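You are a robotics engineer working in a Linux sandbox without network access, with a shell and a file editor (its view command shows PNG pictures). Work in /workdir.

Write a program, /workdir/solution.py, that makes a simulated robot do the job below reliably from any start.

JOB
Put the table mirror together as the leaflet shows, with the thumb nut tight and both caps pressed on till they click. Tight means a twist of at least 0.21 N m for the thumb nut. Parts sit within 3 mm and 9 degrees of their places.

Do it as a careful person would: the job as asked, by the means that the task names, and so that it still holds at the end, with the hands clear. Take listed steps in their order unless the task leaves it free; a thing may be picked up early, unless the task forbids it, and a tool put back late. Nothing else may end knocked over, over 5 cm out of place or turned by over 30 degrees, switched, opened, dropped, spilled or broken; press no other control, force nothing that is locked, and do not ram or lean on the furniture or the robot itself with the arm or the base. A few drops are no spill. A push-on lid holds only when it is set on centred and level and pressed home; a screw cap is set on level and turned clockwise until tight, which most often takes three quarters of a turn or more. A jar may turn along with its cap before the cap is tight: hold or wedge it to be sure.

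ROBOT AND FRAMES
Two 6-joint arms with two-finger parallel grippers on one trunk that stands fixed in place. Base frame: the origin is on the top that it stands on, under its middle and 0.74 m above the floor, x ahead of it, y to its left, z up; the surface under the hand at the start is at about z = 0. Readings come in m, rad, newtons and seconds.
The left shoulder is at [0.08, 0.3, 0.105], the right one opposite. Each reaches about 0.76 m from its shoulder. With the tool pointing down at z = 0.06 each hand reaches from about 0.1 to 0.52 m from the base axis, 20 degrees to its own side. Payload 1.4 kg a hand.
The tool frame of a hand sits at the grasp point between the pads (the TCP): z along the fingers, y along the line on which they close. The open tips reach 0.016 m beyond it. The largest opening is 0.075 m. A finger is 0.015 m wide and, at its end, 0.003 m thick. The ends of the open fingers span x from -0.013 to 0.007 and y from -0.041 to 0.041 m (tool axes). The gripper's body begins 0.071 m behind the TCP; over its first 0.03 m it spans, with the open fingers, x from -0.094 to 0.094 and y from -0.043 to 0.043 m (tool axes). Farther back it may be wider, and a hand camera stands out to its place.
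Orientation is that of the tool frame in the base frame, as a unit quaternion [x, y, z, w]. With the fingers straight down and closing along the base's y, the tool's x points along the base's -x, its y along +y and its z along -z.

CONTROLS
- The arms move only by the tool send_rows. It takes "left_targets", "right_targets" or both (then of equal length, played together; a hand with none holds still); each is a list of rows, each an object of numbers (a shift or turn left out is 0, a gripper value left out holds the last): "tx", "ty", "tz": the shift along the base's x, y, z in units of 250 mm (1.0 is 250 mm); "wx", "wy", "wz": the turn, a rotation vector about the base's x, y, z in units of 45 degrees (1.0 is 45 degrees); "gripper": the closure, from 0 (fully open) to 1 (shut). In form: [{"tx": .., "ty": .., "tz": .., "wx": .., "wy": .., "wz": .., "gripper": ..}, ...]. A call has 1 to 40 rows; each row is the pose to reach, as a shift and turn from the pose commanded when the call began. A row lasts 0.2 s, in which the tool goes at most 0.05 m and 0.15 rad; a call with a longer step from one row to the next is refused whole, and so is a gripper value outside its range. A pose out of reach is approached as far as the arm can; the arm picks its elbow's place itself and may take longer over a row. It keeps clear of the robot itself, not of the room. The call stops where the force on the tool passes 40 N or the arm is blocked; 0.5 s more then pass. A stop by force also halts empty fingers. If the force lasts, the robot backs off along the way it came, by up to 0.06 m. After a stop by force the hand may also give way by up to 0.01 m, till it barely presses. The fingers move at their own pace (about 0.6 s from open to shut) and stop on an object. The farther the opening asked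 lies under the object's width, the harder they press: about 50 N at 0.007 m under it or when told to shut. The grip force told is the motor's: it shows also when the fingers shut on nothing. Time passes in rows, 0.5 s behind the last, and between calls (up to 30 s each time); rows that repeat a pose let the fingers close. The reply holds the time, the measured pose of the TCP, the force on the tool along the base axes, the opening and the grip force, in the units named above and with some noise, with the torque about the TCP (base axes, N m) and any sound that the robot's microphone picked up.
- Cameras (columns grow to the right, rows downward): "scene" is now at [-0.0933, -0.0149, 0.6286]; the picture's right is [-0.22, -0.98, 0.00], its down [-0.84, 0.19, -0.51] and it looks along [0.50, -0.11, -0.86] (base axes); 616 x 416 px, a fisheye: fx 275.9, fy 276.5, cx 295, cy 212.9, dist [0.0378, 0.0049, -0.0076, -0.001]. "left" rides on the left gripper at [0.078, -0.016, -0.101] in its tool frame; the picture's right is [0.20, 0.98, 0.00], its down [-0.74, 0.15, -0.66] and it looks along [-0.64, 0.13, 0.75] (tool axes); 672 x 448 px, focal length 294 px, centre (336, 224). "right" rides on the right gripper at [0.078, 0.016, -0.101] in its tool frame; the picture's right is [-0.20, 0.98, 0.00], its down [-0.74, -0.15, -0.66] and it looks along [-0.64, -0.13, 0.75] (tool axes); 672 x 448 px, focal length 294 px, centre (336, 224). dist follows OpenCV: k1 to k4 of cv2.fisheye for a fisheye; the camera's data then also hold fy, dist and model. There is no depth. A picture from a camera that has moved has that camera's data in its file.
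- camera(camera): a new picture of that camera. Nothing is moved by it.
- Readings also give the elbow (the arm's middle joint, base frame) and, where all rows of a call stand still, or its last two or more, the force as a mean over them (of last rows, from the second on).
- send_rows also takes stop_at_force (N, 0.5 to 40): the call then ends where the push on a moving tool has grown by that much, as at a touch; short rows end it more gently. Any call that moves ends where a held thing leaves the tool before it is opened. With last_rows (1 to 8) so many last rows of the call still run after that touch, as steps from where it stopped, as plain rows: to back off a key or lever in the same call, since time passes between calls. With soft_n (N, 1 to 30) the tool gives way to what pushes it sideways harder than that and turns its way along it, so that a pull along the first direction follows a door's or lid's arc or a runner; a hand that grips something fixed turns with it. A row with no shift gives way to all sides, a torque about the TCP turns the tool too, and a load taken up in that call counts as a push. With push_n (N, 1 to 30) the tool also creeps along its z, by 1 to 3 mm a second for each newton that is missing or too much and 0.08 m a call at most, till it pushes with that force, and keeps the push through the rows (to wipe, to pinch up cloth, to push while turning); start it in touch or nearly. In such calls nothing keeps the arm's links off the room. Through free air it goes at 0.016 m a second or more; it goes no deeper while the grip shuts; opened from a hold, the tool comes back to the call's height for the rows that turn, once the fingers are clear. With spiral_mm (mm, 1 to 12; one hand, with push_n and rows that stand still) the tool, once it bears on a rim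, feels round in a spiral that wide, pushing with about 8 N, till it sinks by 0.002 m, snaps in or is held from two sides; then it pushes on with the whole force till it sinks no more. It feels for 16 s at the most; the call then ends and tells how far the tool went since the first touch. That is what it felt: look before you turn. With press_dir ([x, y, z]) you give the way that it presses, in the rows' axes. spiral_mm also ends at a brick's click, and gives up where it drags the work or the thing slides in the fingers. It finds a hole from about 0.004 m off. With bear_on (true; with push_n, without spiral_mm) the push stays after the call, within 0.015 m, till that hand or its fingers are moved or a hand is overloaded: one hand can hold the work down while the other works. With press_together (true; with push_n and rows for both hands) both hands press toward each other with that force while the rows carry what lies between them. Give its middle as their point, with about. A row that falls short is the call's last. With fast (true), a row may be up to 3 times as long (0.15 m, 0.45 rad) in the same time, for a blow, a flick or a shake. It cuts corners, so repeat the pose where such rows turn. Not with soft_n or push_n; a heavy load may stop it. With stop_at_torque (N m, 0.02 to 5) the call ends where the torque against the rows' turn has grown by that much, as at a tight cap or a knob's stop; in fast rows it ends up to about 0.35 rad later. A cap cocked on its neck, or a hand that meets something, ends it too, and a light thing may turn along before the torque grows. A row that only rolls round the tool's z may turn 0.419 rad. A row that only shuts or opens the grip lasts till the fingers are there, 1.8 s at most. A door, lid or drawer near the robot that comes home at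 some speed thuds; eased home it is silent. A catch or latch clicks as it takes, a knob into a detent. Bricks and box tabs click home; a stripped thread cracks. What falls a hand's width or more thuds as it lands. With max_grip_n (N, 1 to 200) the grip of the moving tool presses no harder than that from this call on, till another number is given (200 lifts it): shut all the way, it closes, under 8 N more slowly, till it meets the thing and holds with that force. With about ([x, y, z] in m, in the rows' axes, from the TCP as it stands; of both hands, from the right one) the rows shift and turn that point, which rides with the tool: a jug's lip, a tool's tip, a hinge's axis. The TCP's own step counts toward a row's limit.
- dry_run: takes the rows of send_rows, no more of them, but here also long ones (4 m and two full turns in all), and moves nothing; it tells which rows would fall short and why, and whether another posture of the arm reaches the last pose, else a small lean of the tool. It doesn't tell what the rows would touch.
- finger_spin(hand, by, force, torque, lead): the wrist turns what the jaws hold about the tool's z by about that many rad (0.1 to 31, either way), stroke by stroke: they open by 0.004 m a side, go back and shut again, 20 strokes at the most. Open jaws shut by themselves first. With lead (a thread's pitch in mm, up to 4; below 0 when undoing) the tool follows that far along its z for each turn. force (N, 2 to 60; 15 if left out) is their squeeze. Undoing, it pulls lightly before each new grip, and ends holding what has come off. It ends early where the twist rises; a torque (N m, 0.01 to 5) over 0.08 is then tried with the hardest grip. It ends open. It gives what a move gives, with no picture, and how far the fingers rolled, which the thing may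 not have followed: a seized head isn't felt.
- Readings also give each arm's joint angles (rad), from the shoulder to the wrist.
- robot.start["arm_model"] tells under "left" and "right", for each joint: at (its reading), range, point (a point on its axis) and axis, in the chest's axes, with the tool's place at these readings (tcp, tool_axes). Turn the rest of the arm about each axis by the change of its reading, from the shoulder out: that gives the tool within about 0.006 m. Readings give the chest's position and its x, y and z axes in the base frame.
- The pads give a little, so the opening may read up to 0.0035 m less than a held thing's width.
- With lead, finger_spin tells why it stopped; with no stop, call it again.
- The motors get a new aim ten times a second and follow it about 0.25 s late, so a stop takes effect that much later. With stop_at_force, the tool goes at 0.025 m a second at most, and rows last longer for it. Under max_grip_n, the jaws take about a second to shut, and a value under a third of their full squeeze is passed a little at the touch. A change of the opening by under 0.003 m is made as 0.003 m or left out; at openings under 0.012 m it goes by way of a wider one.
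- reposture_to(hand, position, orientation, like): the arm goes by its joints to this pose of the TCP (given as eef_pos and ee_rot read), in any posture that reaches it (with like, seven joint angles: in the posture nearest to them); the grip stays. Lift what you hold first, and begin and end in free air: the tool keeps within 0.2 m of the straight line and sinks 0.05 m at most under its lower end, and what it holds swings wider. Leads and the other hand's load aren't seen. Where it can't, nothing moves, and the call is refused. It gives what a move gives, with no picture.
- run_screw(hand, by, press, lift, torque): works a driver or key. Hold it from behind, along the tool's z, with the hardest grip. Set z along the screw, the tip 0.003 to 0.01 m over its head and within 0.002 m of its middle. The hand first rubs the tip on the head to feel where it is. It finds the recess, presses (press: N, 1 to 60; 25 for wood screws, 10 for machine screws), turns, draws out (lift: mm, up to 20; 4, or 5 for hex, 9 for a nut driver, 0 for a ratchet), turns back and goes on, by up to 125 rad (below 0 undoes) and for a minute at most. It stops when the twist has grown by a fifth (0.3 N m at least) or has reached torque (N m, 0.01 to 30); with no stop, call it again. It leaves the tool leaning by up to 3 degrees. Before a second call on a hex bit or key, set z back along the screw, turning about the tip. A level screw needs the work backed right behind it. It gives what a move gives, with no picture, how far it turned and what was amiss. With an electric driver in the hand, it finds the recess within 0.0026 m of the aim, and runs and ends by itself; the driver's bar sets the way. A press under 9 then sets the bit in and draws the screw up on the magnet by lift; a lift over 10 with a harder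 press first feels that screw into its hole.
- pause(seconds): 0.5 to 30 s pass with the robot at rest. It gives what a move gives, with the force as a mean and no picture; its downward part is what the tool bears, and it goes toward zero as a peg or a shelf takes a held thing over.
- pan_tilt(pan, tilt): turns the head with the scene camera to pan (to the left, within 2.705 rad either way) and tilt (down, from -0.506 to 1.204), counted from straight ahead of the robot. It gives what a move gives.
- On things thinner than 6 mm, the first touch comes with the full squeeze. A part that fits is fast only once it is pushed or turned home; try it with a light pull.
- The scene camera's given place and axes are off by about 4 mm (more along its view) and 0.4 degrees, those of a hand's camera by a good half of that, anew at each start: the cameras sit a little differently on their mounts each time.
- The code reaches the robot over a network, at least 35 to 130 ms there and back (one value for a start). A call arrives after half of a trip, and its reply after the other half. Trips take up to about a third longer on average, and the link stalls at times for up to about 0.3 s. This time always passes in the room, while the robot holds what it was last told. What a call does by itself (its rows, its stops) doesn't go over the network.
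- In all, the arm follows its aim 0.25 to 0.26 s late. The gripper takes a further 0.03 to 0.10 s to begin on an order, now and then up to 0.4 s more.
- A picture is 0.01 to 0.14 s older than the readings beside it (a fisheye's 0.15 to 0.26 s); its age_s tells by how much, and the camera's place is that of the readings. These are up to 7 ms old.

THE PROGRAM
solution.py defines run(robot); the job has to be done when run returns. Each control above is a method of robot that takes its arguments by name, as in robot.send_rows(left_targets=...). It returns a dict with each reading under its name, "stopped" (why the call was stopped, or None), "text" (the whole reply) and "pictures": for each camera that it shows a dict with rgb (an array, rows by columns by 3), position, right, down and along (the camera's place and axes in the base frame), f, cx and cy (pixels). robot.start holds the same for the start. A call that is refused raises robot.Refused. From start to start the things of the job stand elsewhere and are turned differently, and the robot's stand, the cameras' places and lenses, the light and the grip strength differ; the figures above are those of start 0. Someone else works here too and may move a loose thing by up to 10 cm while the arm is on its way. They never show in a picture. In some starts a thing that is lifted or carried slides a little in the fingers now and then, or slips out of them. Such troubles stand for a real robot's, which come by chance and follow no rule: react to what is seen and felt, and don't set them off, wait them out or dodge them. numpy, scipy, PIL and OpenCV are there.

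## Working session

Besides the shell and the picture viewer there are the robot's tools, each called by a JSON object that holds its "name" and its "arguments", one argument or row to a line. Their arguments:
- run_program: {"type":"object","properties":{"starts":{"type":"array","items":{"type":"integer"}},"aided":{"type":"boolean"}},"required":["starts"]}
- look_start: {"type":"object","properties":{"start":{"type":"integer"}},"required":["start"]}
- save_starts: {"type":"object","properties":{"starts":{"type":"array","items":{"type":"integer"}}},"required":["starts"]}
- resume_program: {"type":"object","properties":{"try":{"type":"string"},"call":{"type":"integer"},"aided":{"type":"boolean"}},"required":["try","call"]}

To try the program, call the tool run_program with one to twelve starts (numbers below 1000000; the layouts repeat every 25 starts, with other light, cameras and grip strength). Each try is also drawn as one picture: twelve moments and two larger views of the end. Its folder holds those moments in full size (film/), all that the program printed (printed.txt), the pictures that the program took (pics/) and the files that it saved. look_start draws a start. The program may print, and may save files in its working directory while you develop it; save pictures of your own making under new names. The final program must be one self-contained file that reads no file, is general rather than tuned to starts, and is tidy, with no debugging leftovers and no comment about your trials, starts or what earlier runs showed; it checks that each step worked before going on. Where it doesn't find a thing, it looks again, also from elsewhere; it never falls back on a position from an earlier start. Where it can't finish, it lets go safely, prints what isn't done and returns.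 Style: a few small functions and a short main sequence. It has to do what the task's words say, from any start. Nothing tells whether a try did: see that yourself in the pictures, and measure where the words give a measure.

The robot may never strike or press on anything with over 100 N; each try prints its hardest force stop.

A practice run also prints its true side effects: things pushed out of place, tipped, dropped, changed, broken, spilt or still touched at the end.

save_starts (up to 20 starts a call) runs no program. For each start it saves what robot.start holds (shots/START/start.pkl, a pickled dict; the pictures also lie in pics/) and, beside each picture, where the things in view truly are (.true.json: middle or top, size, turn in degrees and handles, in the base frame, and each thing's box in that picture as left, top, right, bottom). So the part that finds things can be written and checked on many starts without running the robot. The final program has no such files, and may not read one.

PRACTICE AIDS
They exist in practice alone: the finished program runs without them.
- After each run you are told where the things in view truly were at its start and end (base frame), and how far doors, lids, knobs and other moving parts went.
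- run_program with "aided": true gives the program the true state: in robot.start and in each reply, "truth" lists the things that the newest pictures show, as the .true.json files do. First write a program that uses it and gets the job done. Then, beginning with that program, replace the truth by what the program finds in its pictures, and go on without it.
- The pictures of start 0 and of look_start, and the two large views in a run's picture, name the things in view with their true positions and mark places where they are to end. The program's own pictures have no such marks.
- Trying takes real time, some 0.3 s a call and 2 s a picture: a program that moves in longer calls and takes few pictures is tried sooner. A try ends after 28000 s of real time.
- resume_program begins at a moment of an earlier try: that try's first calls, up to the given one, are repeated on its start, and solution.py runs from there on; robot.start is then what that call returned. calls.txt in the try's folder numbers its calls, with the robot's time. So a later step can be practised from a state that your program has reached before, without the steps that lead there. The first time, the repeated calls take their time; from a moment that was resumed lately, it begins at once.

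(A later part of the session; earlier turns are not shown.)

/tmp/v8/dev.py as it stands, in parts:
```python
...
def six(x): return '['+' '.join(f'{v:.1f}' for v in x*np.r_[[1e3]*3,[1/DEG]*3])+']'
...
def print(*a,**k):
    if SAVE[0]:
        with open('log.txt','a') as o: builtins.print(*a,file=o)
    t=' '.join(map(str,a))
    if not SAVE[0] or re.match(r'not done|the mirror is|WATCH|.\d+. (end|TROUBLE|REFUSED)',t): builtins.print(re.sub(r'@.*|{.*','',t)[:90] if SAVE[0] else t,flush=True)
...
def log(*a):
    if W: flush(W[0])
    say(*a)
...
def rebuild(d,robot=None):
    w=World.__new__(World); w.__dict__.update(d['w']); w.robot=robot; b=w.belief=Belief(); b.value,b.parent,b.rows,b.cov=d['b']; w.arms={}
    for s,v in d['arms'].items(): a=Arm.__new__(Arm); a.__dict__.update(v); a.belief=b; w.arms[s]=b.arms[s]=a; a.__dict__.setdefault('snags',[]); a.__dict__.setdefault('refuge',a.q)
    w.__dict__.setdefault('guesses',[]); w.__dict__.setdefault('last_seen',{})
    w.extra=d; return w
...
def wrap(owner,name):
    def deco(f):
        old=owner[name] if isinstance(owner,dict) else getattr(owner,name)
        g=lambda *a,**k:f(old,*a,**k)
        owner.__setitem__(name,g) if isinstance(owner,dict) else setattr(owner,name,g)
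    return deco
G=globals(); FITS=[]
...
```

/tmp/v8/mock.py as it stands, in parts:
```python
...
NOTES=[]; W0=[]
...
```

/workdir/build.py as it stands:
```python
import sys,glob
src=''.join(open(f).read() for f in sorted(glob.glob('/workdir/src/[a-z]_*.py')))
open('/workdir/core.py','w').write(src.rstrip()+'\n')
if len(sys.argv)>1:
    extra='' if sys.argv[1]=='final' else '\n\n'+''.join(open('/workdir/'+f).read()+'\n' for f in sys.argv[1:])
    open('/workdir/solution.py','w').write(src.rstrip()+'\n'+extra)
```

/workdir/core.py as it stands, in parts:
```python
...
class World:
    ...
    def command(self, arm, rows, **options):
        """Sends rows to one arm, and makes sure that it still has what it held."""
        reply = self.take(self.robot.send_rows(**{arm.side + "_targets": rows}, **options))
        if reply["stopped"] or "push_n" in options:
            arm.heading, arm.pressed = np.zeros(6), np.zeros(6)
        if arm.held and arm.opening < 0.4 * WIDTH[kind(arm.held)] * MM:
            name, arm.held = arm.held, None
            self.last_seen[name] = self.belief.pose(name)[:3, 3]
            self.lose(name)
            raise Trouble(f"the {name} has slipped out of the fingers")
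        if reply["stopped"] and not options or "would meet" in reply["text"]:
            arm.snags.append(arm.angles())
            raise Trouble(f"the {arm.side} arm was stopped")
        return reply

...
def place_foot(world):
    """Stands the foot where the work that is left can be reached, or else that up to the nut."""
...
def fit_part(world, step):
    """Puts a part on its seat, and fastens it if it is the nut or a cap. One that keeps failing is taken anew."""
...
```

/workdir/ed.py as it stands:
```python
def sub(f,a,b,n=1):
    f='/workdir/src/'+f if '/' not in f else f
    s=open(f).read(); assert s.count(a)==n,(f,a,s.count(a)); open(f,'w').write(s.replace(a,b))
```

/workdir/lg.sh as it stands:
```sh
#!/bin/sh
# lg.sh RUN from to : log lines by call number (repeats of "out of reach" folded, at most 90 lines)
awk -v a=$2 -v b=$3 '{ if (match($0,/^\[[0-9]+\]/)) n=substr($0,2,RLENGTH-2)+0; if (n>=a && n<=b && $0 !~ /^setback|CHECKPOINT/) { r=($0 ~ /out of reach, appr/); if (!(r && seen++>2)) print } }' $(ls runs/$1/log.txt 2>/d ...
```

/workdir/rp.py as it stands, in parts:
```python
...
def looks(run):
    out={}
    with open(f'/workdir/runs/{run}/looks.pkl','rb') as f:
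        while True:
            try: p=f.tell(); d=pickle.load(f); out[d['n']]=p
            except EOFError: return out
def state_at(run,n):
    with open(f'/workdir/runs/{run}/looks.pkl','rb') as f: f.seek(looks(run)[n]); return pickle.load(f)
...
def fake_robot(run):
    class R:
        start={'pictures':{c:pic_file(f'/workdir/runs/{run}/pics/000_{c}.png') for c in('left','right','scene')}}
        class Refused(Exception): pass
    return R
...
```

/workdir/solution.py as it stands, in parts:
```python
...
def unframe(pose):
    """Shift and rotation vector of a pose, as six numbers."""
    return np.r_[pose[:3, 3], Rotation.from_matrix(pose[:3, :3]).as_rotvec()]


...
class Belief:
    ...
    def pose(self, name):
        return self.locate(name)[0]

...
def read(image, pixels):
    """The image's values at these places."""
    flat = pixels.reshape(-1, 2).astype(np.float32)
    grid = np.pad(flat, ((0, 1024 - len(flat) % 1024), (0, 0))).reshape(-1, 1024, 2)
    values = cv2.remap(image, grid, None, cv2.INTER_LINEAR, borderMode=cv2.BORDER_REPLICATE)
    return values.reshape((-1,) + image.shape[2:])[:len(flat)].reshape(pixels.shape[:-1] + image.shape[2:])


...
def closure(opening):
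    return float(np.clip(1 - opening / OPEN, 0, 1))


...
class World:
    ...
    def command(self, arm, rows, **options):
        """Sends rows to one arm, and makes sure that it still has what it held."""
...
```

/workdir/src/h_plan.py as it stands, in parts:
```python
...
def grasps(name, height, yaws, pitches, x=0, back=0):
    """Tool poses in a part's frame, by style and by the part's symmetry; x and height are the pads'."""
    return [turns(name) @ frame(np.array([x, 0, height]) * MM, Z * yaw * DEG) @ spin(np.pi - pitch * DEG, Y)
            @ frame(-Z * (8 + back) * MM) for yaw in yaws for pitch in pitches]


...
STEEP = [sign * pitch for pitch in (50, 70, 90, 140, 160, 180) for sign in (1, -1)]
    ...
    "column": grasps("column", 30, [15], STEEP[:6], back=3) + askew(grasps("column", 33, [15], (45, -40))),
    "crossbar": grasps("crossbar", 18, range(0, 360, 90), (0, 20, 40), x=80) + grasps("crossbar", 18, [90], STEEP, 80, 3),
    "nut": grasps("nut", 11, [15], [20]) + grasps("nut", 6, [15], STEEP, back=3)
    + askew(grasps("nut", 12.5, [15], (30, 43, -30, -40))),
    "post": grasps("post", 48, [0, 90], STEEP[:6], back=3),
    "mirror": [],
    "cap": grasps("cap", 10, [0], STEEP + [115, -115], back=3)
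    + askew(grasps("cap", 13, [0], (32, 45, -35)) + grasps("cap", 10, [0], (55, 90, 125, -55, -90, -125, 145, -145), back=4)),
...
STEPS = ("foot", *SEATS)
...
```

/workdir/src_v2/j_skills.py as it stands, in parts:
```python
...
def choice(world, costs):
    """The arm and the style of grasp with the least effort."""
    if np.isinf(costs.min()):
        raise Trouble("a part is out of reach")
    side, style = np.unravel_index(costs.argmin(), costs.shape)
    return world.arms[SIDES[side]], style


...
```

```bash
cd /workdir && for f in runs/0{2,3,4}*_start*/log.txt; do n=$(grep -c "left the tool" $f); if [ "$n" != 0 ]; then echo "$(dirname $f | cut -d/ -f2): $(grep -o 'TROUBLE the .* has slipped' $f | sed 's/TROUBLE the //; s/ has slipped//' | tr '\n' ',') $(grep -o '^not done.*\|^the mirror is assembled' $f)"; fi; done; ls -d runs/0{2,3,4}*_start*/log.txt | wc -l
```

```text
02*_start*:  
033_start267: foot,crossbar, the mirror is assembled
034_start289: foot, not done: post 1, cap 1, cap 2
039_start320: crossbar, the mirror is assembled
040_start340: foot, the mirror is assembled
040_start347: foot, the mirror is assembled
041_start355: cap 2,cap 2, not done: cap 2
72grep: runs/02*_start*/log.txt: No such file or directory
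grep: runs/02*_start*/log.txt: No such file or directory
grep: runs/02*_start*/log.txt: No such file or directory
ls: cannot access 'runs/02*_start*/log.txt': No such file or directory
```

```bash
cd /workdir && cat > Y.py <<'E'
DROP={}
@wrap(World,'follow')
def _(f,w,arm,path,*a,**k):
    if arm.held in DROP and len(path)>5 and any(x.name=='travel' for x in __import__('traceback').extract_stack()[-4:]):
        name=arm.held; share=DROP.pop(name); f(w,arm,path[:max(1,int(share*len(path)))],*a,**k)
        log('DROPPING',name,unframe(w.belief.pose(name)))
        w.command(arm,[{'gripper':closure(arm.opening+0.014)}]*4+[{'gripper':1}]*5)
        log('STILL HELD')
    return f(w,arm,path,*a,**k)
def watchdog(sec,old=watchdog): old(2500)
@wrap(G,'run')
def _(f,robot):
    rng=np.random.default_rng(int(robot.start['pictures']['scene']['rgb'].sum()))
    for name in rng.choice(['column','crossbar','nut','post 1','post 2','cap 1','cap 2'],2,replace=False,p=[.14,.14,.18,.11,.11,.16,.16]): DROP[str(name)]=rng.uniform(0.1,1)
    builtins.print({k:round(v,1) for k,v in DROP.items()}); f(robot)
E
python build.py dev.py Y.py && python -c "
import ast;ast.parse(open('solution.py').read())" && export OMP_NUM_THREADS=1 && timeout 100 python mock.py "[5]" | cut -c1-250
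```

```text
5 73s 390 MB 9 191 [140  20 -90] 16.9 16.9|foo0|stay 15.6 15.6|col15|cro12|nut0|nut0|stay 10.6 10.6|pos115|pos215|stay 7.4 7.4|mir25|cap122|out|cap238|out
```

{"name": "run_program", "arguments": {
  "starts": [400,402,405,406,408,411,413,415,417,420,422,424],
  "aided": true
}}

```text
start 400: the program ran to its end; ended at 669 s after 295 calls; force stops 0; side effects: none; picture: runs/042_start400/film.png
truly, at the start (base frame, m): mirror foot middle [0.185, -0.196, 0.044], turned -16.0 degrees; cream column middle [0.365, -0.129, 0.025], turned -31.0 degrees; crossbar middle [0.136, 0.051, 0.016], turned -50.0 degrees; forked post middle [0.243, 0.035, 0.059], turned -45.0 degrees; forked post middle [0.289, -0.012, 0.059], turned -45.0 degrees; round mirror middle [0.591, -0.314, 0.08], turned -45.0 degrees; thumb nut middle [0.469, -0.347, 0.008], turned -103.0 degrees; post cap middle [0.487, -0.452, 0.009], turned -33.0 degrees; post cap middle [0.393, -0.305, 0.009], turned -77.0 degrees; leaflet middle [0.563, 0.046, 0.133], turned -47.0 degrees
truly, at the end (base frame, m): mirror foot middle [0.234, -0.117, 0.044], turned -106.0 degrees; cream column middle [0.235, -0.117, 0.041], turned -16.0 degrees; crossbar middle [0.235, -0.117, 0.082], turned -106.0 degrees; forked post middle [0.563, -0.409, 0.008], turned 117.0 degrees; forked post middle [0.212, -0.193, 0.127], turned -106.0 degrees; round mirror middle [0.591, -0.314, 0.08], turned -45.0 degrees; thumb nut middle [0.234, -0.117, 0.083], turned -76.0 degrees; post cap middle [0.487, -0.452, 0.009], turned -33.0 degrees; post cap middle [0.393, -0.305, 0.009], turned -77.0 degrees; leaflet middle [0.563, 0.046, 0.133], turned -47.0 degrees
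{'post 2': 0.4, 'cap 2': 0.4}
[277] TROUBLE the post 2 has slipped out of the fingers 
[284] TROUBLE the post 2 is out of reach 
[285] TROUBLE the post 2 is out of reach 
[286] TROUBLE the post 2 is out of reach 
[287] TROUBLE the post 2 is out of reach 
[288] TROUBLE the post 2 is out of reach 
[289] TROUBLE the post 2 is out of reach 
[290] TROUBLE the post 2 is out of reach 
[291] TROUBLE the post 2 is out of reach 
[292] TROUBLE the post 2 is out of reach 
[293] TROUBLE the post 2 is out of reach 
[294] TROUBLE the post 2 is out of reach 
not done: post 2, mirror, cap 1, cap 2
[295] end 1313s cpu 141

start 402: the program ran to its end; ended at 1036 s after 458 calls; force stops 0; side effects: none; picture: runs/042_start402/film.png
truly, at the start (base frame, m): mirror foot middle [0.428, -0.299, 0.044], turned -106.0 degrees; cream column middle [0.24, -0.042, 0.025], turned 159.0 degrees; crossbar middle [0.221, 0.217, 0.016], turned 149.0 degrees; forked post middle [0.243, 0.105, 0.059], turned -45.0 degrees; forked post middle [0.289, 0.059, 0.059], turned -45.0 degrees; round mirror middle [0.591, -0.243, 0.08], turned -45.0 degrees; thumb nut middle [0.335, -0.178, 0.008], turned -111.0 degrees; post cap middle [0.371, -0.069, 0.009], turned -74.0 degrees; post cap middle [0.542, -0.1, 0.009], turned 49.0 degrees; leaflet middle [0.58, 0.092, 0.133], turned -42.0 degrees
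truly, at the end (base frame, m): mirror foot middle [0.138, 0.021, 0.044], turned 88.0 degrees; cream column middle [0.139, 0.021, 0.041], turned -13.0 degrees; crossbar middle [0.138, 0.021, 0.082], turned 88.0 degrees; forked post middle [0.135, -0.059, 0.127], turned -92.0 degrees; forked post middle [0.142, 0.101, 0.127], turned -92.0 degrees; round mirror middle [0.138, 0.021, 0.162], turned 88.0 degrees; thumb nut middle [0.138, 0.021, 0.083], turned -119.0 degrees; post cap middle [0.147, 0.119, 0.011], turned 113.0 degrees; post cap middle [0.542, -0.1, 0.009], turned 49.0 degrees; leaflet middle [0.58, 0.092, 0.133], turned -42.0 degrees
{'cap 1': 0.8, 'column': 0.7}
[77] TROUBLE the column is not where it should be 
[91] TROUBLE the column has slipped out of the fingers 
[143] TROUBLE the left arm was stopped 
[440] TROUBLE the cap 1 has slipped out of the fingers 
[447] TROUBLE the cap 1 is out of reach 
[448] TROUBLE the cap 1 is out of reach 
[449] TROUBLE the cap 1 is out of reach 
[450] TROUBLE the cap 1 is out of reach 
[451] TROUBLE the cap 1 is out of reach 
[452] TROUBLE the cap 1 is out of reach 
[453] TROUBLE the cap 1 is out of reach 
[454] TROUBLE the cap 1 is out of reach 
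[455] TROUBLE the cap 1 is out of reach 
[456] TROUBLE the cap 1 is out of reach 
[457] TROUBLE the cap 1 is out of reach 
not done: cap 1, cap 2
[458] end 1945s cpu 200

start 405: the program ran to its end; ended at 721 s after 299 calls; force stops 0; side effects: none; picture: runs/042_start405/film.png
truly, at the start (base frame, m): mirror foot middle [0.315, 0.068, 0.044], turned 157.0 degrees; cream column middle [0.457, 0.033, 0.025], turned 91.0 degrees; crossbar middle [0.21, 0.377, 0.016], turned 160.0 degrees; forked post middle [0.391, 0.253, 0.059], turned -90.0 degrees; forked post middle [0.396, 0.187, 0.059], turned -90.0 degrees; round mirror middle [0.396, -0.24, 0.08], turned -90.0 degrees; thumb nut middle [0.348, -0.072, 0.008], turned 11.0 degrees; post cap middle [0.323, -0.126, 0.009], turned -134.0 degrees; post cap middle [0.194, 0.116, 0.009], turned -33.0 degrees; leaflet middle [0.636, 0.029, 0.133], turned -92.0 degrees
truly, at the end (base frame, m): mirror foot middle [0.138, 0.018, 0.044], turned 83.0 degrees; cream column middle [0.138, 0.017, 0.041], turned 53.0 degrees; crossbar middle [0.138, 0.018, 0.082], turned 83.0 degrees; forked post middle [0.392, 0.253, 0.059], turned -90.0 degrees; forked post middle [0.193, 0.071, 0.017], turned -52.0 degrees; round mirror middle [0.396, -0.24, 0.08], turned -90.0 degrees; thumb nut middle [0.138, 0.018, 0.083], turned -149.0 degrees; post cap middle [0.323, -0.126, 0.009], turned -134.0 degrees; post cap middle [0.194, 0.116, 0.009], turned -33.0 degrees
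{'post 1': 0.6, 'crossbar': 0.3}
[102] TROUBLE the crossbar has slipped out of the fingers 
[281] TROUBLE the post 1 has slipped out of the fingers 
[288] TROUBLE the post 1 is out of reach 
[289] TROUBLE the post 1 is out of reach 
[290] TROUBLE the post 1 is out of reach 
[291] TROUBLE the post 1 is out of reach 
[292] TROUBLE the post 1 is out of reach 
[293] TROUBLE the post 1 is out of reach 
[294] TROUBLE the post 1 is out of reach 
[295] TROUBLE the post 1 is out of reach 
[296] TROUBLE the post 1 is out of reach 
[297] TROUBLE the post 1 is out of reach 
[298] TROUBLE the post 1 is out of reach 
not done: post 1, post 2, mirror, cap 1, cap 2
[299] end 1339s cpu 163

start 406: the program ran to its end; ended at 350 s after 104 calls; force stops 0; side effects: none; picture: runs/042_start406/film.png
truly, at the start (base frame, m): mirror foot middle [0.359, -0.219, 0.044], turned 103.0 degrees; cream column middle [0.124, 0.075, 0.025], turned -166.0 degrees; crossbar middle [0.365, -0.007, 0.016], turned 47.0 degrees; forked post middle [0.243, 0.105, 0.059], turned -45.0 degrees; forked post middle [0.289, 0.059, 0.059], turned -45.0 degrees; round mirror middle [0.591, -0.243, 0.08], turned -45.0 degrees; thumb nut middle [0.156, -0.117, 0.008], turned -104.0 degrees; post cap middle [0.503, -0.135, 0.009], turned -48.0 degrees; leaflet middle [0.632, 0.044, 0.133], turned -49.0 degrees
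truly, at the end (base frame, m): mirror foot middle [0.183, -0.004, 0.044], turned 103.0 degrees; cream column middle [0.09, 0.041, 0.013], turned 117.0 degrees; crossbar middle [0.365, -0.007, 0.016], turned 47.0 degrees; forked post middle [0.243, 0.105, 0.059], turned -45.0 degrees; forked post middle [0.289, 0.059, 0.059], turned -45.0 degrees; round mirror middle [0.591, -0.243, 0.08], turned -45.0 degrees; thumb nut middle [0.156, -0.117, 0.008], turned -104.0 degrees; post cap middle [0.503, -0.135, 0.009], turned -48.0 degrees; post cap middle [0.575, -0.47, 0.009], turned -60.0 degrees
{'column': 0.1, 'post 1': 0.2}
[86] TROUBLE the column has slipped out of the fingers 
[93] TROUBLE the column is out of reach 
[94] TROUBLE the column is out of reach 
[95] TROUBLE the column is out of reach 
[96] TROUBLE the column is out of reach 
[97] TROUBLE the column is out of reach 
[98] TROUBLE the column is out of reach 
[99] TROUBLE the column is out of reach 
[100] TROUBLE the column is out of reach 
[101] TROUBLE the column is out of reach 
[102] TROUBLE the column is out of reach 
[103] TROUBLE the column is out of reach 
not done: column, crossbar, nut, post 1, post 2, mirror, cap 1, cap 2
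[104] end 1054s cpu 199

start 408: the program ran to its end; ended at 457 s after 180 calls; force stops 0; side effects: none; picture: runs/042_start408/film.png
truly, at the start (base frame, m): mirror foot middle [0.338, -0.06, 0.044], turned -169.0 degrees; cream column middle [0.23, -0.288, 0.025], turned -72.0 degrees; crossbar middle [0.164, 0.098, 0.016], turned -100.0 degrees; forked post middle [0.396, 0.153, 0.059], turned -90.0 degrees; forked post middle [0.396, 0.087, 0.059], turned -90.0 degrees; round mirror middle [0.396, -0.34, 0.08], turned -90.0 degrees; thumb nut middle [0.296, -0.324, 0.008], turned 47.0 degrees; post cap middle [0.462, -0.029, 0.009], turned -143.0 degrees; post cap middle [0.319, -0.225, 0.009], turned -97.0 degrees; leaflet middle [0.623, -0.089, 0.133], turned -88.0 degrees
truly, at the end (base frame, m): mirror foot middle [0.22, -0.039, 0.044], turned 76.0 degrees; cream column middle [0.22, -0.039, 0.041], turned 69.0 degrees; crossbar middle [0.395, 0.252, 0.012], turned 135.0 degrees; forked post middle [0.396, 0.153, 0.059], turned -90.0 degrees; forked post middle [0.396, 0.087, 0.059], turned -90.0 degrees; round mirror middle [0.396, -0.34, 0.08], turned -90.0 degrees; thumb nut middle [0.296, -0.324, 0.008], turned 47.0 degrees; post cap middle [0.462, -0.029, 0.009], turned -143.0 degrees; post cap middle [0.319, -0.225, 0.009], turned -97.0 degrees
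{'crossbar': 0.1, 'post 2': 0.9}
[111] TROUBLE the crossbar has slipped out of the fingers 
[128] TROUBLE the crossbar has slipped out of the fingers 
[148] TROUBLE the crossbar has slipped out of the fingers 
[157] TROUBLE no free way to the crossbar 
[162] TROUBLE no free way to the crossbar 
[173] TROUBLE the left hand is blocked 
[174] TROUBLE the crossbar is out of reach 
[175] TROUBLE the crossbar is out of reach 
[176] TROUBLE the crossbar is out of reach 
[177] TROUBLE the crossbar is out of reach 
[178] TROUBLE the crossbar is out of reach 
[179] TROUBLE the crossbar is out of reach 
not done: crossbar, nut, post 1, post 2, mirror, cap 1, cap 2
[180] end 1161s cpu 183

start 411: the program crashed; ended at 1638 s after 832 calls; force stops 0; side effects: tm post1 is still touched; picture: runs/042_start411/film.png
truly, at the start (base frame, m): mirror foot middle [0.285, 0.089, 0.044], turned -1.0 degrees; cream column middle [0.43, 0.354, 0.025], turned -113.0 degrees; crossbar middle [0.142, 0.237, 0.016], turned -94.0 degrees; forked post middle [0.391, 0.253, 0.059], turned -90.0 degrees; forked post middle [0.396, 0.187, 0.059], turned -90.0 degrees; round mirror middle [0.396, -0.24, 0.08], turned -90.0 degrees; thumb nut middle [0.37, -0.043, 0.008], turned 14.0 degrees; post cap middle [0.44, 0.068, 0.009], turned 123.0 degrees; post cap middle [0.333, -0.207, 0.009], turned -22.0 degrees; leaflet middle [0.59, 0.02, 0.133], turned -93.0 degrees
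truly, at the end (base frame, m): mirror foot middle [0.142, 0.024, 0.044], turned 86.0 degrees; cream column middle [0.143, 0.023, 0.041], turned -173.0 degrees; crossbar middle [0.142, 0.023, 0.082], turned -94.0 degrees; forked post middle [0.396, 0.253, 0.059], turned -90.0 degrees; forked post middle [0.208, -0.329, 0.033], turned -103.0 degrees; round mirror middle [0.396, -0.24, 0.08], turned -90.0 degrees; thumb nut middle [0.142, 0.024, 0.083], turned -2.0 degrees; post cap middle [0.44, 0.068, 0.009], turned 123.0 degrees; post cap middle [0.333, -0.207, 0.009], turned -22.0 degrees
{'post 1': 0.1, 'crossbar': 0.7}
[106] TROUBLE the crossbar has slipped out of the fingers 
[273] TROUBLE the post 1 has slipped out of the fingers 
[373] TROUBLE no grasp of the post 1 suits its seat 
[438] TROUBLE the post 1 has slipped out of the fingers 
[559] TROUBLE no grasp of the post 1 suits its seat 
[653] TROUBLE no grasp of the post 1 suits its seat 
[752] TROUBLE no grasp of the post 1 suits its seat 
[818] TROUBLE the post 1 has slipped out of the fingers 
WATCHDOG

start 413: the program crashed; ended at 1667 s after 886 calls; force stops 0; side effects: tm post0 is still touched; picture: runs/042_start413/film.png
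truly, at the start (base frame, m): mirror foot middle [0.412, -0.072, 0.044], turned -73.0 degrees; cream column middle [0.229, -0.012, 0.025], turned 54.0 degrees; crossbar middle [0.224, -0.181, 0.016], turned -12.0 degrees; forked post middle [0.243, 0.105, 0.059], turned -45.0 degrees; forked post middle [0.289, 0.059, 0.059], turned -45.0 degrees; round mirror middle [0.591, -0.243, 0.08], turned -45.0 degrees; thumb nut middle [0.385, -0.479, 0.008], turned 69.0 degrees; post cap middle [0.545, -0.282, 0.009], turned -78.0 degrees; post cap middle [0.507, -0.469, 0.009], turned -72.0 degrees; leaflet middle [0.564, 0.121, 0.133], turned -47.0 degrees
truly, at the end (base frame, m): mirror foot middle [0.152, -0.041, 0.044], turned -97.0 degrees; cream column middle [0.152, -0.042, 0.041], turned -41.0 degrees; crossbar middle [0.152, -0.041, 0.082], turned 83.0 degrees; forked post middle [0.25, -0.223, 0.008], turned 37.0 degrees; forked post middle [0.142, -0.121, 0.127], turned -97.0 degrees; round mirror middle [0.591, -0.243, 0.08], turned -45.0 degrees; thumb nut middle [0.152, -0.041, 0.083], turned 69.0 degrees; post cap middle [0.545, -0.282, 0.009], turned -78.0 degrees; leaflet middle [0.564, 0.121, 0.133], turned -47.0 degrees
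{'post 2': 0.3, 'column': 0.7}
[62] TROUBLE the right hand is blocked 
[120] TROUBLE the column has slipped out of the fingers 
[374] TROUBLE the post 2 has slipped out of the fingers 
[489] TROUBLE no grasp of the post 2 suits its seat 
[590] TROUBLE no grasp of the post 2 suits its seat 
[694] TROUBLE no grasp of the post 2 suits its seat 
[796] TROUBLE no grasp of the post 2 suits its seat 
WATCHDOG

start 415: the program ran to its end; ended at 997 s after 349 calls; force stops 0; side effects: none; picture: runs/042_start415/film.png
truly, at the start (base frame, m): mirror foot middle [0.35, -0.192, 0.044], turned -124.0 degrees; cream column middle [0.519, -0.12, 0.025], turned -30.0 degrees; crossbar middle [0.41, 0.0, 0.016], turned -27.0 degrees; forked post middle [0.243, 0.035, 0.059], turned -45.0 degrees; forked post middle [0.289, -0.012, 0.059], turned -45.0 degrees; round mirror middle [0.591, -0.314, 0.08], turned -45.0 degrees; thumb nut middle [0.422, -0.399, 0.008], turned 79.0 degrees; post cap middle [0.553, -0.393, 0.009], turned -180.0 degrees; post cap middle [0.309, -0.326, 0.009], turned 23.0 degrees; leaflet middle [0.619, 0.007, 0.133], turned -45.0 degrees
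truly, at the end (base frame, m): mirror foot middle [0.14, -0.024, 0.044], turned -95.0 degrees; cream column middle [0.141, -0.023, 0.041], turned 20.0 degrees; crossbar middle [0.14, -0.024, 0.082], turned 85.0 degrees; forked post middle [0.243, 0.035, 0.059], turned -45.0 degrees; forked post middle [0.209, -0.049, 0.016], turned -167.0 degrees; round mirror middle [0.591, -0.314, 0.08], turned -45.0 degrees; thumb nut middle [0.14, -0.024, 0.083], turned 118.0 degrees; post cap middle [0.553, -0.393, 0.009], turned -180.0 degrees; post cap middle [0.309, -0.326, 0.009], turned 23.0 degrees
{'post 1': 0.2, 'cap 2': 0.5}
[102] TROUBLE the crossbar is not where it should be 
[278] TROUBLE the post 1 has slipped out of the fingers 
[288] TROUBLE the post 1 is not where it should be 
[293] TROUBLE the post 1 lies on another side 
[298] TROUBLE the post 1 is not where it should be 
[305] TROUBLE the post 1 is not where it should be 
[312] TROUBLE the post 1 is not where it should be 
[317] TROUBLE no free way to the post 1 
[322] TROUBLE the post 1 lies on another side 
[326] TROUBLE the post 1 is not where it should be 
[334] TROUBLE the post 1 is not where it should be 
[340] TROUBLE the post 1 is not where it should be 
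[348] TROUBLE the post 1 is not where it should be 
not done: post 1, post 2, mirror, cap 1, cap 2
[349] end 1713s cpu 248

start 417: the program crashed; ended at 1633 s after 772 calls; force stops 0; side effects: none; picture: runs/042_start417/film.png
truly, at the start (base frame, m): mirror foot middle [0.378, -0.11, 0.044], turned -110.0 degrees; cream column middle [0.315, 0.13, 0.025], turned 144.0 degrees; crossbar middle [0.073, 0.069, 0.016], turned -33.0 degrees; forked post middle [0.243, 0.105, 0.059], turned -45.0 degrees; forked post middle [0.289, 0.059, 0.059], turned -45.0 degrees; round mirror middle [0.591, -0.243, 0.08], turned -45.0 degrees; thumb nut middle [0.561, -0.111, 0.008], turned -178.0 degrees; post cap middle [0.372, -0.294, 0.009], turned -93.0 degrees; post cap middle [0.386, -0.383, 0.009], turned -117.0 degrees; leaflet middle [0.59, 0.088, 0.133], turned -43.0 degrees
truly, at the end (base frame, m): mirror foot middle [0.2, -0.055, 0.044], turned -105.0 degrees; cream column middle [0.2, -0.056, 0.041], turned 130.0 degrees; crossbar middle [0.2, -0.055, 0.082], turned -101.0 degrees; forked post middle [0.239, 0.223, 0.008], turned -60.0 degrees; forked post middle [0.185, -0.134, 0.127], turned -101.0 degrees; round mirror middle [0.591, -0.243, 0.08], turned -45.0 degrees; thumb nut middle [0.2, -0.055, 0.083], turned 178.0 degrees; post cap middle [0.372, -0.294, 0.009], turned -93.0 degrees; post cap middle [0.386, -0.383, 0.009], turned -117.0 degrees; leaflet middle [0.59, 0.088, 0.133], turned -43.0 degrees
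{'crossbar': 0.9, 'post 2': 0.8}
[107] TROUBLE the left hand is blocked 
[120] TROUBLE the crossbar has slipped out of the fingers 
[353] TROUBLE the post 2 has slipped out of the fingers 
[370] TROUBLE the left hand is blocked 
[480] TROUBLE no grasp of the post 2 suits its seat 
[587] TROUBLE no grasp of the post 2 suits its seat 
[631] TROUBLE the post 2 is not where it should be 
[735] TROUBLE no grasp of the post 2 suits its seat 
WATCHDOG

start 420: the program ran to its end; ended at 973 s after 262 calls; force stops 0; side effects: none; picture: runs/042_start420/film.png
truly, at the start (base frame, m): mirror foot middle [0.166, 0.056, 0.044], turned -36.0 degrees; cream column middle [0.294, 0.161, 0.025], turned 72.0 degrees; crossbar middle [0.521, 0.226, 0.016], turned -51.0 degrees; forked post middle [0.396, 0.153, 0.059], turned -90.0 degrees; forked post middle [0.396, 0.087, 0.059], turned -90.0 degrees; round mirror middle [0.396, -0.34, 0.08], turned -90.0 degrees; thumb nut middle [0.435, -0.02, 0.008], turned 141.0 degrees; post cap middle [0.325, -0.195, 0.009], turned 68.0 degrees; post cap middle [0.138, -0.078, 0.009], turned -163.0 degrees; leaflet middle [0.598, -0.125, 0.133], turned -89.0 degrees
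truly, at the end (base frame, m): mirror foot middle [0.202, 0.024, 0.044], turned -74.0 degrees; cream column middle [0.203, 0.024, 0.041], turned 22.0 degrees; crossbar middle [0.202, 0.024, 0.082], turned -74.0 degrees; forked post middle [0.396, 0.153, 0.059], turned -90.0 degrees; forked post middle [0.396, 0.087, 0.059], turned -90.0 degrees; round mirror middle [0.396, -0.34, 0.08], turned -90.0 degrees; thumb nut middle [0.213, -0.002, 0.024], turned 84.0 degrees; post cap middle [0.325, -0.195, 0.009], turned 68.0 degrees; post cap middle [0.138, -0.078, 0.009], turned -163.0 degrees; leaflet middle [0.598, -0.125, 0.133], turned -89.0 degrees
{'cap 1': 0.2, 'nut': 0.8}
[147] TROUBLE the nut has slipped out of the fingers 
[185] TROUBLE not found: nut 
[223] TROUBLE not found: nut 
[253] TROUBLE the nut is out of reach 
[254] TROUBLE the nut is out of reach 
[255] TROUBLE the nut is out of reach 
[256] TROUBLE the nut is out of reach 
[257] TROUBLE the nut is out of reach 
[258] TROUBLE the nut is out of reach 
[259] TROUBLE the nut is out of reach 
[260] TROUBLE the nut is out of reach 
[261] TROUBLE the nut is out of reach 
not done: nut, post 1, post 2, mirror, cap 1, cap 2
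[262] end 1784s cpu 457

start 422: the program ran to its end; ended at 1141 s after 543 calls; force stops 0; side effects: none; picture: runs/042_start422/film.png
truly, at the start (base frame, m): mirror foot middle [0.185, -0.148, 0.044], turned -178.0 degrees; cream column middle [0.362, -0.146, 0.025], turned -38.0 degrees; crossbar middle [0.076, 0.124, 0.016], turned 152.0 degrees; forked post middle [0.172, 0.035, 0.059], turned -45.0 degrees; forked post middle [0.218, -0.012, 0.059], turned -45.0 degrees; round mirror middle [0.52, -0.314, 0.08], turned -45.0 degrees; thumb nut middle [0.437, -0.324, 0.008], turned -172.0 degrees; post cap middle [0.408, -0.174, 0.009], turned -75.0 degrees; post cap middle [0.389, -0.371, 0.009], turned -13.0 degrees; leaflet middle [0.536, 0.002, 0.133], turned -45.0 degrees
truly, at the end (base frame, m): mirror foot middle [0.114, -0.06, 0.044], turned -90.0 degrees; cream column middle [0.114, -0.06, 0.041], turned -19.0 degrees; crossbar middle [0.114, -0.06, 0.082], turned 89.0 degrees; forked post middle [0.116, 0.02, 0.127], turned -92.0 degrees; forked post middle [0.112, -0.14, 0.127], turned -92.0 degrees; round mirror middle [0.114, -0.06, 0.162], turned 89.0 degrees; thumb nut middle [0.114, -0.06, 0.083], turned -80.0 degrees; post cap middle [0.116, 0.02, 0.179], turned 179.0 degrees; post cap middle [0.112, -0.141, 0.179], turned 88.0 degrees; leaflet middle [0.536, 0.002, 0.133], turned -45.0 degrees
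{'nut': 0.9, 'cap 2': 0.1}
[136] TROUBLE the nut has slipped out of the fingers 
[420] TROUBLE the cap 2 has slipped out of the fingers 
[432] TROUBLE the cap 2 is not where it should be 
[526] TROUBLE the cap 2 has not clicked 
the mirror is assembled
[543] end 2007s cpu 240

start 424: the program ran to its end; ended at 981 s after 454 calls; force stops 0; side effects: none; picture: runs/042_start424/film.png
truly, at the start (base frame, m): mirror foot middle [0.409, -0.045, 0.044], turned -133.0 degrees; cream column middle [0.322, 0.138, 0.025], turned 137.0 degrees; crossbar middle [0.218, -0.225, 0.016], turned 79.0 degrees; forked post middle [0.243, 0.105, 0.059], turned -45.0 degrees; forked post middle [0.289, 0.059, 0.059], turned -45.0 degrees; round mirror middle [0.591, -0.243, 0.08], turned -45.0 degrees; thumb nut middle [0.463, -0.257, 0.008], turned 89.0 degrees; post cap middle [0.305, -0.135, 0.009], turned 53.0 degrees; post cap middle [0.377, -0.251, 0.009], turned 150.0 degrees; leaflet middle [0.601, 0.088, 0.133], turned -44.0 degrees
truly, at the end (base frame, m): mirror foot middle [0.142, -0.021, 0.044], turned 88.0 degrees; cream column middle [0.142, -0.022, 0.041], turned 121.0 degrees; crossbar middle [0.142, -0.021, 0.082], turned 88.0 degrees; forked post middle [0.145, 0.059, 0.127], turned -93.0 degrees; forked post middle [0.139, -0.101, 0.127], turned -92.0 degrees; round mirror middle [0.142, -0.021, 0.162], turned 88.0 degrees; thumb nut middle [0.142, -0.021, 0.083], turned 139.0 degrees; post cap middle [0.145, 0.059, 0.179], turned -3.0 degrees; post cap middle [0.139, -0.101, 0.179], turned -92.0 degrees; leaflet middle [0.601, 0.088, 0.133], turned -44.0 degrees
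{'crossbar': 0.3, 'nut': 0.2}
[112] TROUBLE the crossbar has slipped out of the fingers 
[159] TROUBLE the nut has slipped out of the fingers 
the mirror is assembled
[454] end 1752s cpu 180
```

```bash
cd /workdir; ./lg.sh 042_start413 374 440 210 60 | grep -v "look s" | sed 's/look \(.\) .* |/look \1 |/' ; echo; ./lg.sh 042_start408 110 175 210 90 | sed 's/look \(.\) .*\(!\?cro [^ ]*\).* |/look \1 \2 |/'
```

```text
[374] TROUBLE the post 2 has slipped out of the fingers @ fit_part>insert>bring>approach>travel>command
[377] guess s post 2 1.17 [0.18 0.06] up-0
[378] look l | 
[379] look r | 
[381] look l | 
[381] choice right 18 10.5
[384] look r | pos2(-5,2,0 y83 t90/90)
[386] look r | pos2(-5,2,0 y-88 t90/90)
[392] look r | pos2(-5,2,0 y-87 t90/90)
[392] steered right [0.3 0.7 0.2 0.1 -0.1 0.0] 7 calls
[392] at post 2 pitch 90 roll 0 up 0.0
[395] look r | pos2(-5,2,0 y-83 t91/90)
[395] in hand post 2 [-0.8 0.0 -0.2 0.1 0.7 0.1] w14.9
[395] halfway [265.5 -284.2 8.0 -90.7 52.4 90.7] [265.5 -284.2 8.0 -90.7 52.4 90.7]
[397] look r | pos2(-8,1,2 y22 t92/89)
[399] look r | pos2(-7,1,1 y77 t90/87)
[399] steered post 2 [-1.9 0.1 -0.7 0.5 0.5 -1.7] 3 calls
[402] lowered post 2 [-5.8 -3.0 -0.8 0.0 0.4 0.3]
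[405] look r | pos2(-9,2,-0 y-9 t90/90)
[405] released post 2 None [0.0 -2.9 1.1 3.2 0.0 0.0]
[405] choice right 17 8.2
[408] look r | pos2(-8,1,0 y26 t90/90)
[410] look r | pos2(-8,1,0 y14 t90/90)
[412] look r | pos2(-8,1,0 y9 t90/90)
[412] steered right [-0.1 -1.0 -0.4 0.4 0.1 0.1] 3 calls
[412] at post 2 pitch -70 roll 0 up -0.3
[415] look r | pos2(-8,1,-0 y-35 t90/90)
[415] in hand post 2 [0.2 -0.0 0.8 0.2 0.3 -0.3] w14.9
[415] halfway [265.5 -175.8 8.0 90.7 52.4 -90.7] [265.5 -175.8 8.0 90.7 52.4 -90.7]
[417] look r | pos2(-8,0,-0 y38 t90/90)
[419] look r | pos2(-8,1,-1 y26 t90/90)
[419] steered post 2 [0.6 0.5 0.3 0.1 0.2 -0.0] 3 calls
[423] lowered post 2 [-2.7 1.5 -1.9 -0.1 0.7 0.7]
[426] look r | pos2(-7,2,0 y-4 t90/90)
[426] released post 2 None [0.0 2.6 -2.7 1.4 -0.0 -0.0]
[426] choice right 17 8.2
[428] look r | pos2(-8,2,0 y20 t90/90)
[430] look r | pos2(-8,2,0 y7 t90/90)
[432] look r | pos2(-8,2,-0 y15 t90/90)
[432] steered right [-1.3 0.1 0.4 -0.0 0.0 0.2] 3 calls
[432] at post 2 pitch -70 roll 0 up -0.3
[435] look r | pos2(-8,1,-0 y4 t89/90)
[435] in hand post 2 [1.4 -0.0 0.3 -0.0 0.2 -0.0] w14.9
[435] halfway [265.5 -284.2 8.0 -90.7 52.4 90.7] [265.5 -284.2 8.0 -90.7 52.4 90.7]
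[438] look r | pos2(-9,2,-0 y-21 t90/91)
[440] look r | pos2(-8,2,-0 y55 t90/90)
[440] steered post 2 [0.5 -0.4 0.9 -0.2 -0.2 0.1] 3 calls

[110] DROPPING crossbar [163.4 77.5 32.6 2.2 -0.2 78.7]
[111] TROUBLE the crossbar has slipped out of the fingers @ fit_part>insert>bring>approach>travel>command
[114] guess s crossbar 1.04 [0.16 0.08] up-1
[114] look s cro 52/136 | 
[115] look l hol 97/82 pos2 74/121 pos1 79/126 | 
[116] look r rac 82/114 mir 95/114 | 
[118] look l cro 64/108 | 
[118] choice left 1 1.5
[120] look l cro 98/178 | cro(-0,-2,-0 y1 t0/0)
[122] look l cro 92/132 | cro(-0,-2,-0 y1 t0/0)
[124] look l cro 90/126 | cro(-0,-2,-0 y1 t0/0)
[124] steered left [0.8 -1.1 0.6 0.1 0.3 0.0] 3 calls
[124] at crossbar pitch 12 roll 0 up -1.0
[127] look l cro 94/82 | cro(-0,-1,1 y1 t1/1)
[127] in hand crossbar [-0.4 0.0 -1.0 0.1 -0.3 0.1] w22.4
[128] send_rows STOP stopped in row 7 (left hand): the held thing left the tool; the commanded pose is now the measured one
[128] TROUBLE the crossbar has slipped out of the fingers @ fit_part>insert>bring>approach>travel>follow>send>command
[131] guess s crossbar 1.25 [0.12 0.04] up-0
[131] look s cro 87/157 | 
[132] look l hol 95/85 pos2 74/118 pos1 78/127 | 
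[133] look r rac 88/114 mir 96/114 | 
[135] look l cro 70/180 | 
[135] choice left 22 10.4
[137] look l cro 79/136 | cro(1,-3,-0 y0 t90/90)
[139] look l cro 66/117 | cro(1,-3,-0 y0 t90/90)
[141] look l cro 66/121 | cro(1,-3,-0 y0 t90/90)
[143] look l cro 70/159 | cro(1,-3,-0 y0 t90/90)
[143] steered left [0.4 -0.6 1.2 -0.2 0.4 0.2] 1 calls
[143] at crossbar pitch 90 roll 0 up 0.0
[146] look l cro 74/138 | cro(0,-3,0 y0 t90/90)
[146] in hand crossbar [-0.4 -0.0 -1.8 0.1 -0.3 -0.0] w22.4
[146] halfway [320.0 204.2 11.5 -90.0 0.0 0.0] [320.0 204.2 11.5 -90.0 0.0 0.0]
[148] send_rows STOP stopped in row 14 (left hand): the held thing left the tool; the commanded pose is now the measured one
[148] TROUBLE the crossbar has slipped out of the fingers @ fit_part>fetch>set_down>bring>approach>travel>follow>send>command
[151] guess s crossbar 1.16 [0.4  0.24] up1
[151] look s cro 90/114 | 
[152] look l cro 32>7mm>65/96 | 
[153] look r rac 89/111 mir 96/114 | 
[155] look l cro 91/155 | 
[155] choice left 22 10.5
[157] look l cro 78/133 | cro(-1,2,-1 y1 t90/90)
[157] TROUBLE no free way to the crossbar @ fit_part>fetch>pick>reach_for
[158] look s cro 87/104 | 
[158] choice left 22 10.5
[160] look l cro 79/130 | cro(-1,2,-1 y1 t90/90)
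[162] look l cro 65>0mm>73/126 | cro(-1,2,-1 y1 t90/90)
[162] TROUBLE no free way to the crossbar @ fit_part>fetch>pick>reach_for
[163] look s cro 92/103 | 
[163] choice left 22 10.5
[165] look l cro 80/124 | cro(-2,2,-1 y1 t90/90)
[167] look l cro 72/128 | cro(-1,2,-1 y1 t90/90)
[169] look l cro 76/125 | cro(-1,2,-1 y1 t90/90)
[171] look l cro 59>2mm>84/170 | cro(-1,1,-1 y1 t90/90)
[173] TROUBLE the left hand is blocked @ fit_part>fetch>pick>reach_for>steer>correct
[174] look s cro 92/103 | 
[174] choice left 22 13.5
[174] TROUBLE the crossbar is out of reach @ fit_part>fetch>pick><genexpr>>choices
[175] look s cro 92/103 | 
[175] choice left 22 13.5
[175] TROUBLE the crossbar is out of reach @ fit_part>fetch>pick><genexpr>>choices
```

```bash
cd /workdir && sed -n 1,167p src/b_shapes.py | grep -n -A14 "def post_shape\|def crossbar_shape\|^SHAPES" | cut -c1-170; grep -n -A10 "^def resting\|^def turns\|^def turned_like" src/b_shapes.py
```

```text
99:def crossbar_shape():
100-    shape = Shape("orange").box(68.5, 11.5, 0, 9.5).loop(square(3.8, 3.8, 9.5))
101-    for x in (-80, 80):
102-        shape.box(11.5, 11.5, 0, 31.5, x).loop(square(8.6, 8.6, 31.5, x))
103-    return shape
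104-
105-
106-def nut_shape():
107-    """The nut's sides mirror the table, so it is told by its ends and its hole."""
108-    shape = Shape("grey", 12).loft([ring(15, 3), ring(15, 15)], True).loft([ring(8, 0), ring(8, 3)], True, painted=False)
109-    shape.stress[12:24] = 1
110-    shape.paint = shape.paint[abs(shape.paint[:, 2] - 9 * MM) > 4.5 * MM]
111-    return shape.stressed(ring(3, 15), 6).stressed(ring(3, 0), 6)
112-
113-
--
158:SHAPES = {
159-    "foot": foot_shape(),
160-    "column": Shape("cream", 12).loft([ring(13.2, 0), ring(13.2, 50)], True).loop(ring(5.5, 50)),
161-    "crossbar": crossbar_shape(),
162-    "nut": nut_shape(),
163-    "post": fork(Shape("cream"), 0, 8, 8, 0, 80, 102),
164-    "mirror": mirror_shape(),
165-    "cap": Shape("orange", 4).loft([square(11.4, 11.4, 0), square(11.4, 11.4, 13.5), square(8.35, 8.35, 18)])
166-    .loop(square(8.5, 8.5, 0)),
167-    "holder": holder_shape(),
213:def turns(name):
214-    """The turns about its upright axis that leave a thing looking the same."""
215-    return spin(np.arange(shape_of(name).symmetry) * 2 * np.pi / shape_of(name).symmetry)
216-
217-
218:def resting(name, tip=0, yaw=0):
219-    """Pose of a thing that touches the table round the origin, tipped by so many degrees toward a direction."""
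220-    turn = spin(tip * DEG, spin(yaw * DEG)[:3, 1])
221-    points = carry(turn, shape_of(name).points)
222-    return frame(-np.r_[(points.min(0) + points.max(0))[:2] / 2, points[:, 2].min()]) @ turn
223-
224-
225:def turned_like(pose, model, name):
226-    """The pose, turned as nearly like the model as the thing's symmetry allows."""
227-    poses = pose @ turns(name)
228-    return poses[np.argmax(poses[:, :3, 0] @ model[:3, 0])]
229-
230-
```

```bash
cd /workdir && export OMP_NUM_THREADS=1; python - <<'E'
from ed import sub
sub('h_plan.py','''    "post": grasps("post", 48, [0, 90], STEEP[:6], back=3),''','''    "post": grasps("post", 48, [0, 90], (53, -53, 70, -70, 90, -90), back=4.5),''')
sub('h_plan.py','''    "crossbar": grasps("crossbar", 18, range(0, 360, 90), (0, 20, 40), x=80) + grasps("crossbar", 18, [90], STEEP, 80, 3),''','''    "crossbar": grasps("crossbar", 18, range(0, 360, 90), (0, 20, 40), x=80)
    + grasps("crossbar", 18, [90, 270], STEEP, x=80, back=3),''')
sub('h_plan.py','''STEEP + [115, -115], back=3)''','''STEEP + [115, -115, -42], back=3)''')
E
python build.py; cat > t_ck.py <<'E'
"""mock continuation from a look state of a run"""
import sys
args=sys.argv[1:]; sys.argv=sys.argv[:1]+['0']
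exec(open('mock.py').read().split("if __name__")[0])
import rp
for a in args:
    run,n=a.split(':'); n=int(n); n=min(k for k in rp.looks(run) if k>=n); d=rp.state_at(run,n); w=rebuild(d,rp.fake_robot(run)); w.robot.Refused=Refused; w.setbacks=1; W0[:]=[w]; NOTES.clear(); t=time.time()
    G['print']=lambda *a,**k:None
    step=next(s for s in STEPS if s not in w.done); keep=STEPS; w.unsure.clear()
    builtins.print(a,step,six(unframe(w.belief.pose(step))),w.missing,flush=True)
    for k in range(3):
        try:
            if step in('column','post 1','post 2'): place_foot(w)
            fit_part(w,step); NOTES.append('DONE'); break
        except Trouble: w.setbacks+=1
    builtins.print('   ',f'{time.time()-t:.0f}s','|'.join(NOTES)[:400],flush=True)
E
(timeout 150 python t_ck.py 042_start413:384 042_start417:373 042_start408:158 042_start402:447 042_start400:284 > /tmp/o1.txt 2>&1 &); timeout 150 python t_ck.py 042_start411:283 042_start405:288 042_start406:93 042_start420:253 041_start355:444 2>&1 | cut -c1-420; sleep 5; cat /tmp/o1.txt
```

```text
042_start411:283 post 1 [382.6 88.9 8.0 -103.0 39.3 103.0] set()
    8s none inf inf|pos1-53|halfway|pos115|DONE
042_start405:288 post 1 [175.4 54.9 8.0 -32.1 85.8 32.1] set()
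    9s none inf inf|pos1-53|halfway|pos115|DONE
042_start406:93 column [64.0 32.3 12.8 -32.9 83.9 10.1] set()
    8s stay 21.3 21.3|col-40r14|halfway|col15|DONE
042_start420:253 nut [511.0 -349.6 14.5 -79.9 54.2 63.1] set()
    0s the nut is out of reach|the nut is out of reach|the nut is out of reach
041_start355:444 cap 2 [247.8 274.1 11.4 66.8 70.8 -66.8] set()
    7s cap255r10|halfway|cap230|out|DONE
042_start413:384 post 2 [186.4 61.4 8.0 -102.6 39.7 102.6] set()
    11s none inf inf|pos2-53|halfway|pos215|DONE
042_start417:373 post 2 [264.4 -29.8 8.0 -28.5 86.7 28.4] set()
    14s none inf inf|pos270|halfway|pos2-53|halfway|pos215|DONE
042_start408:158 crossbar [390.8 234.0 11.5 -85.4 33.6 -33.6] set()
    10s cro90|halfway|cro-50|halfway|cro12|DONE
042_start402:447 cap 1 [157.4 108.8 11.4 -83.8 58.6 83.8] set()
    0s the cap 1 is out of reach|the cap 1 is out of reach|the cap 1 is out of reach
042_start400:284 post 2 [564.6 -464.0 8.0 -66.4 71.1 66.4] set()
```

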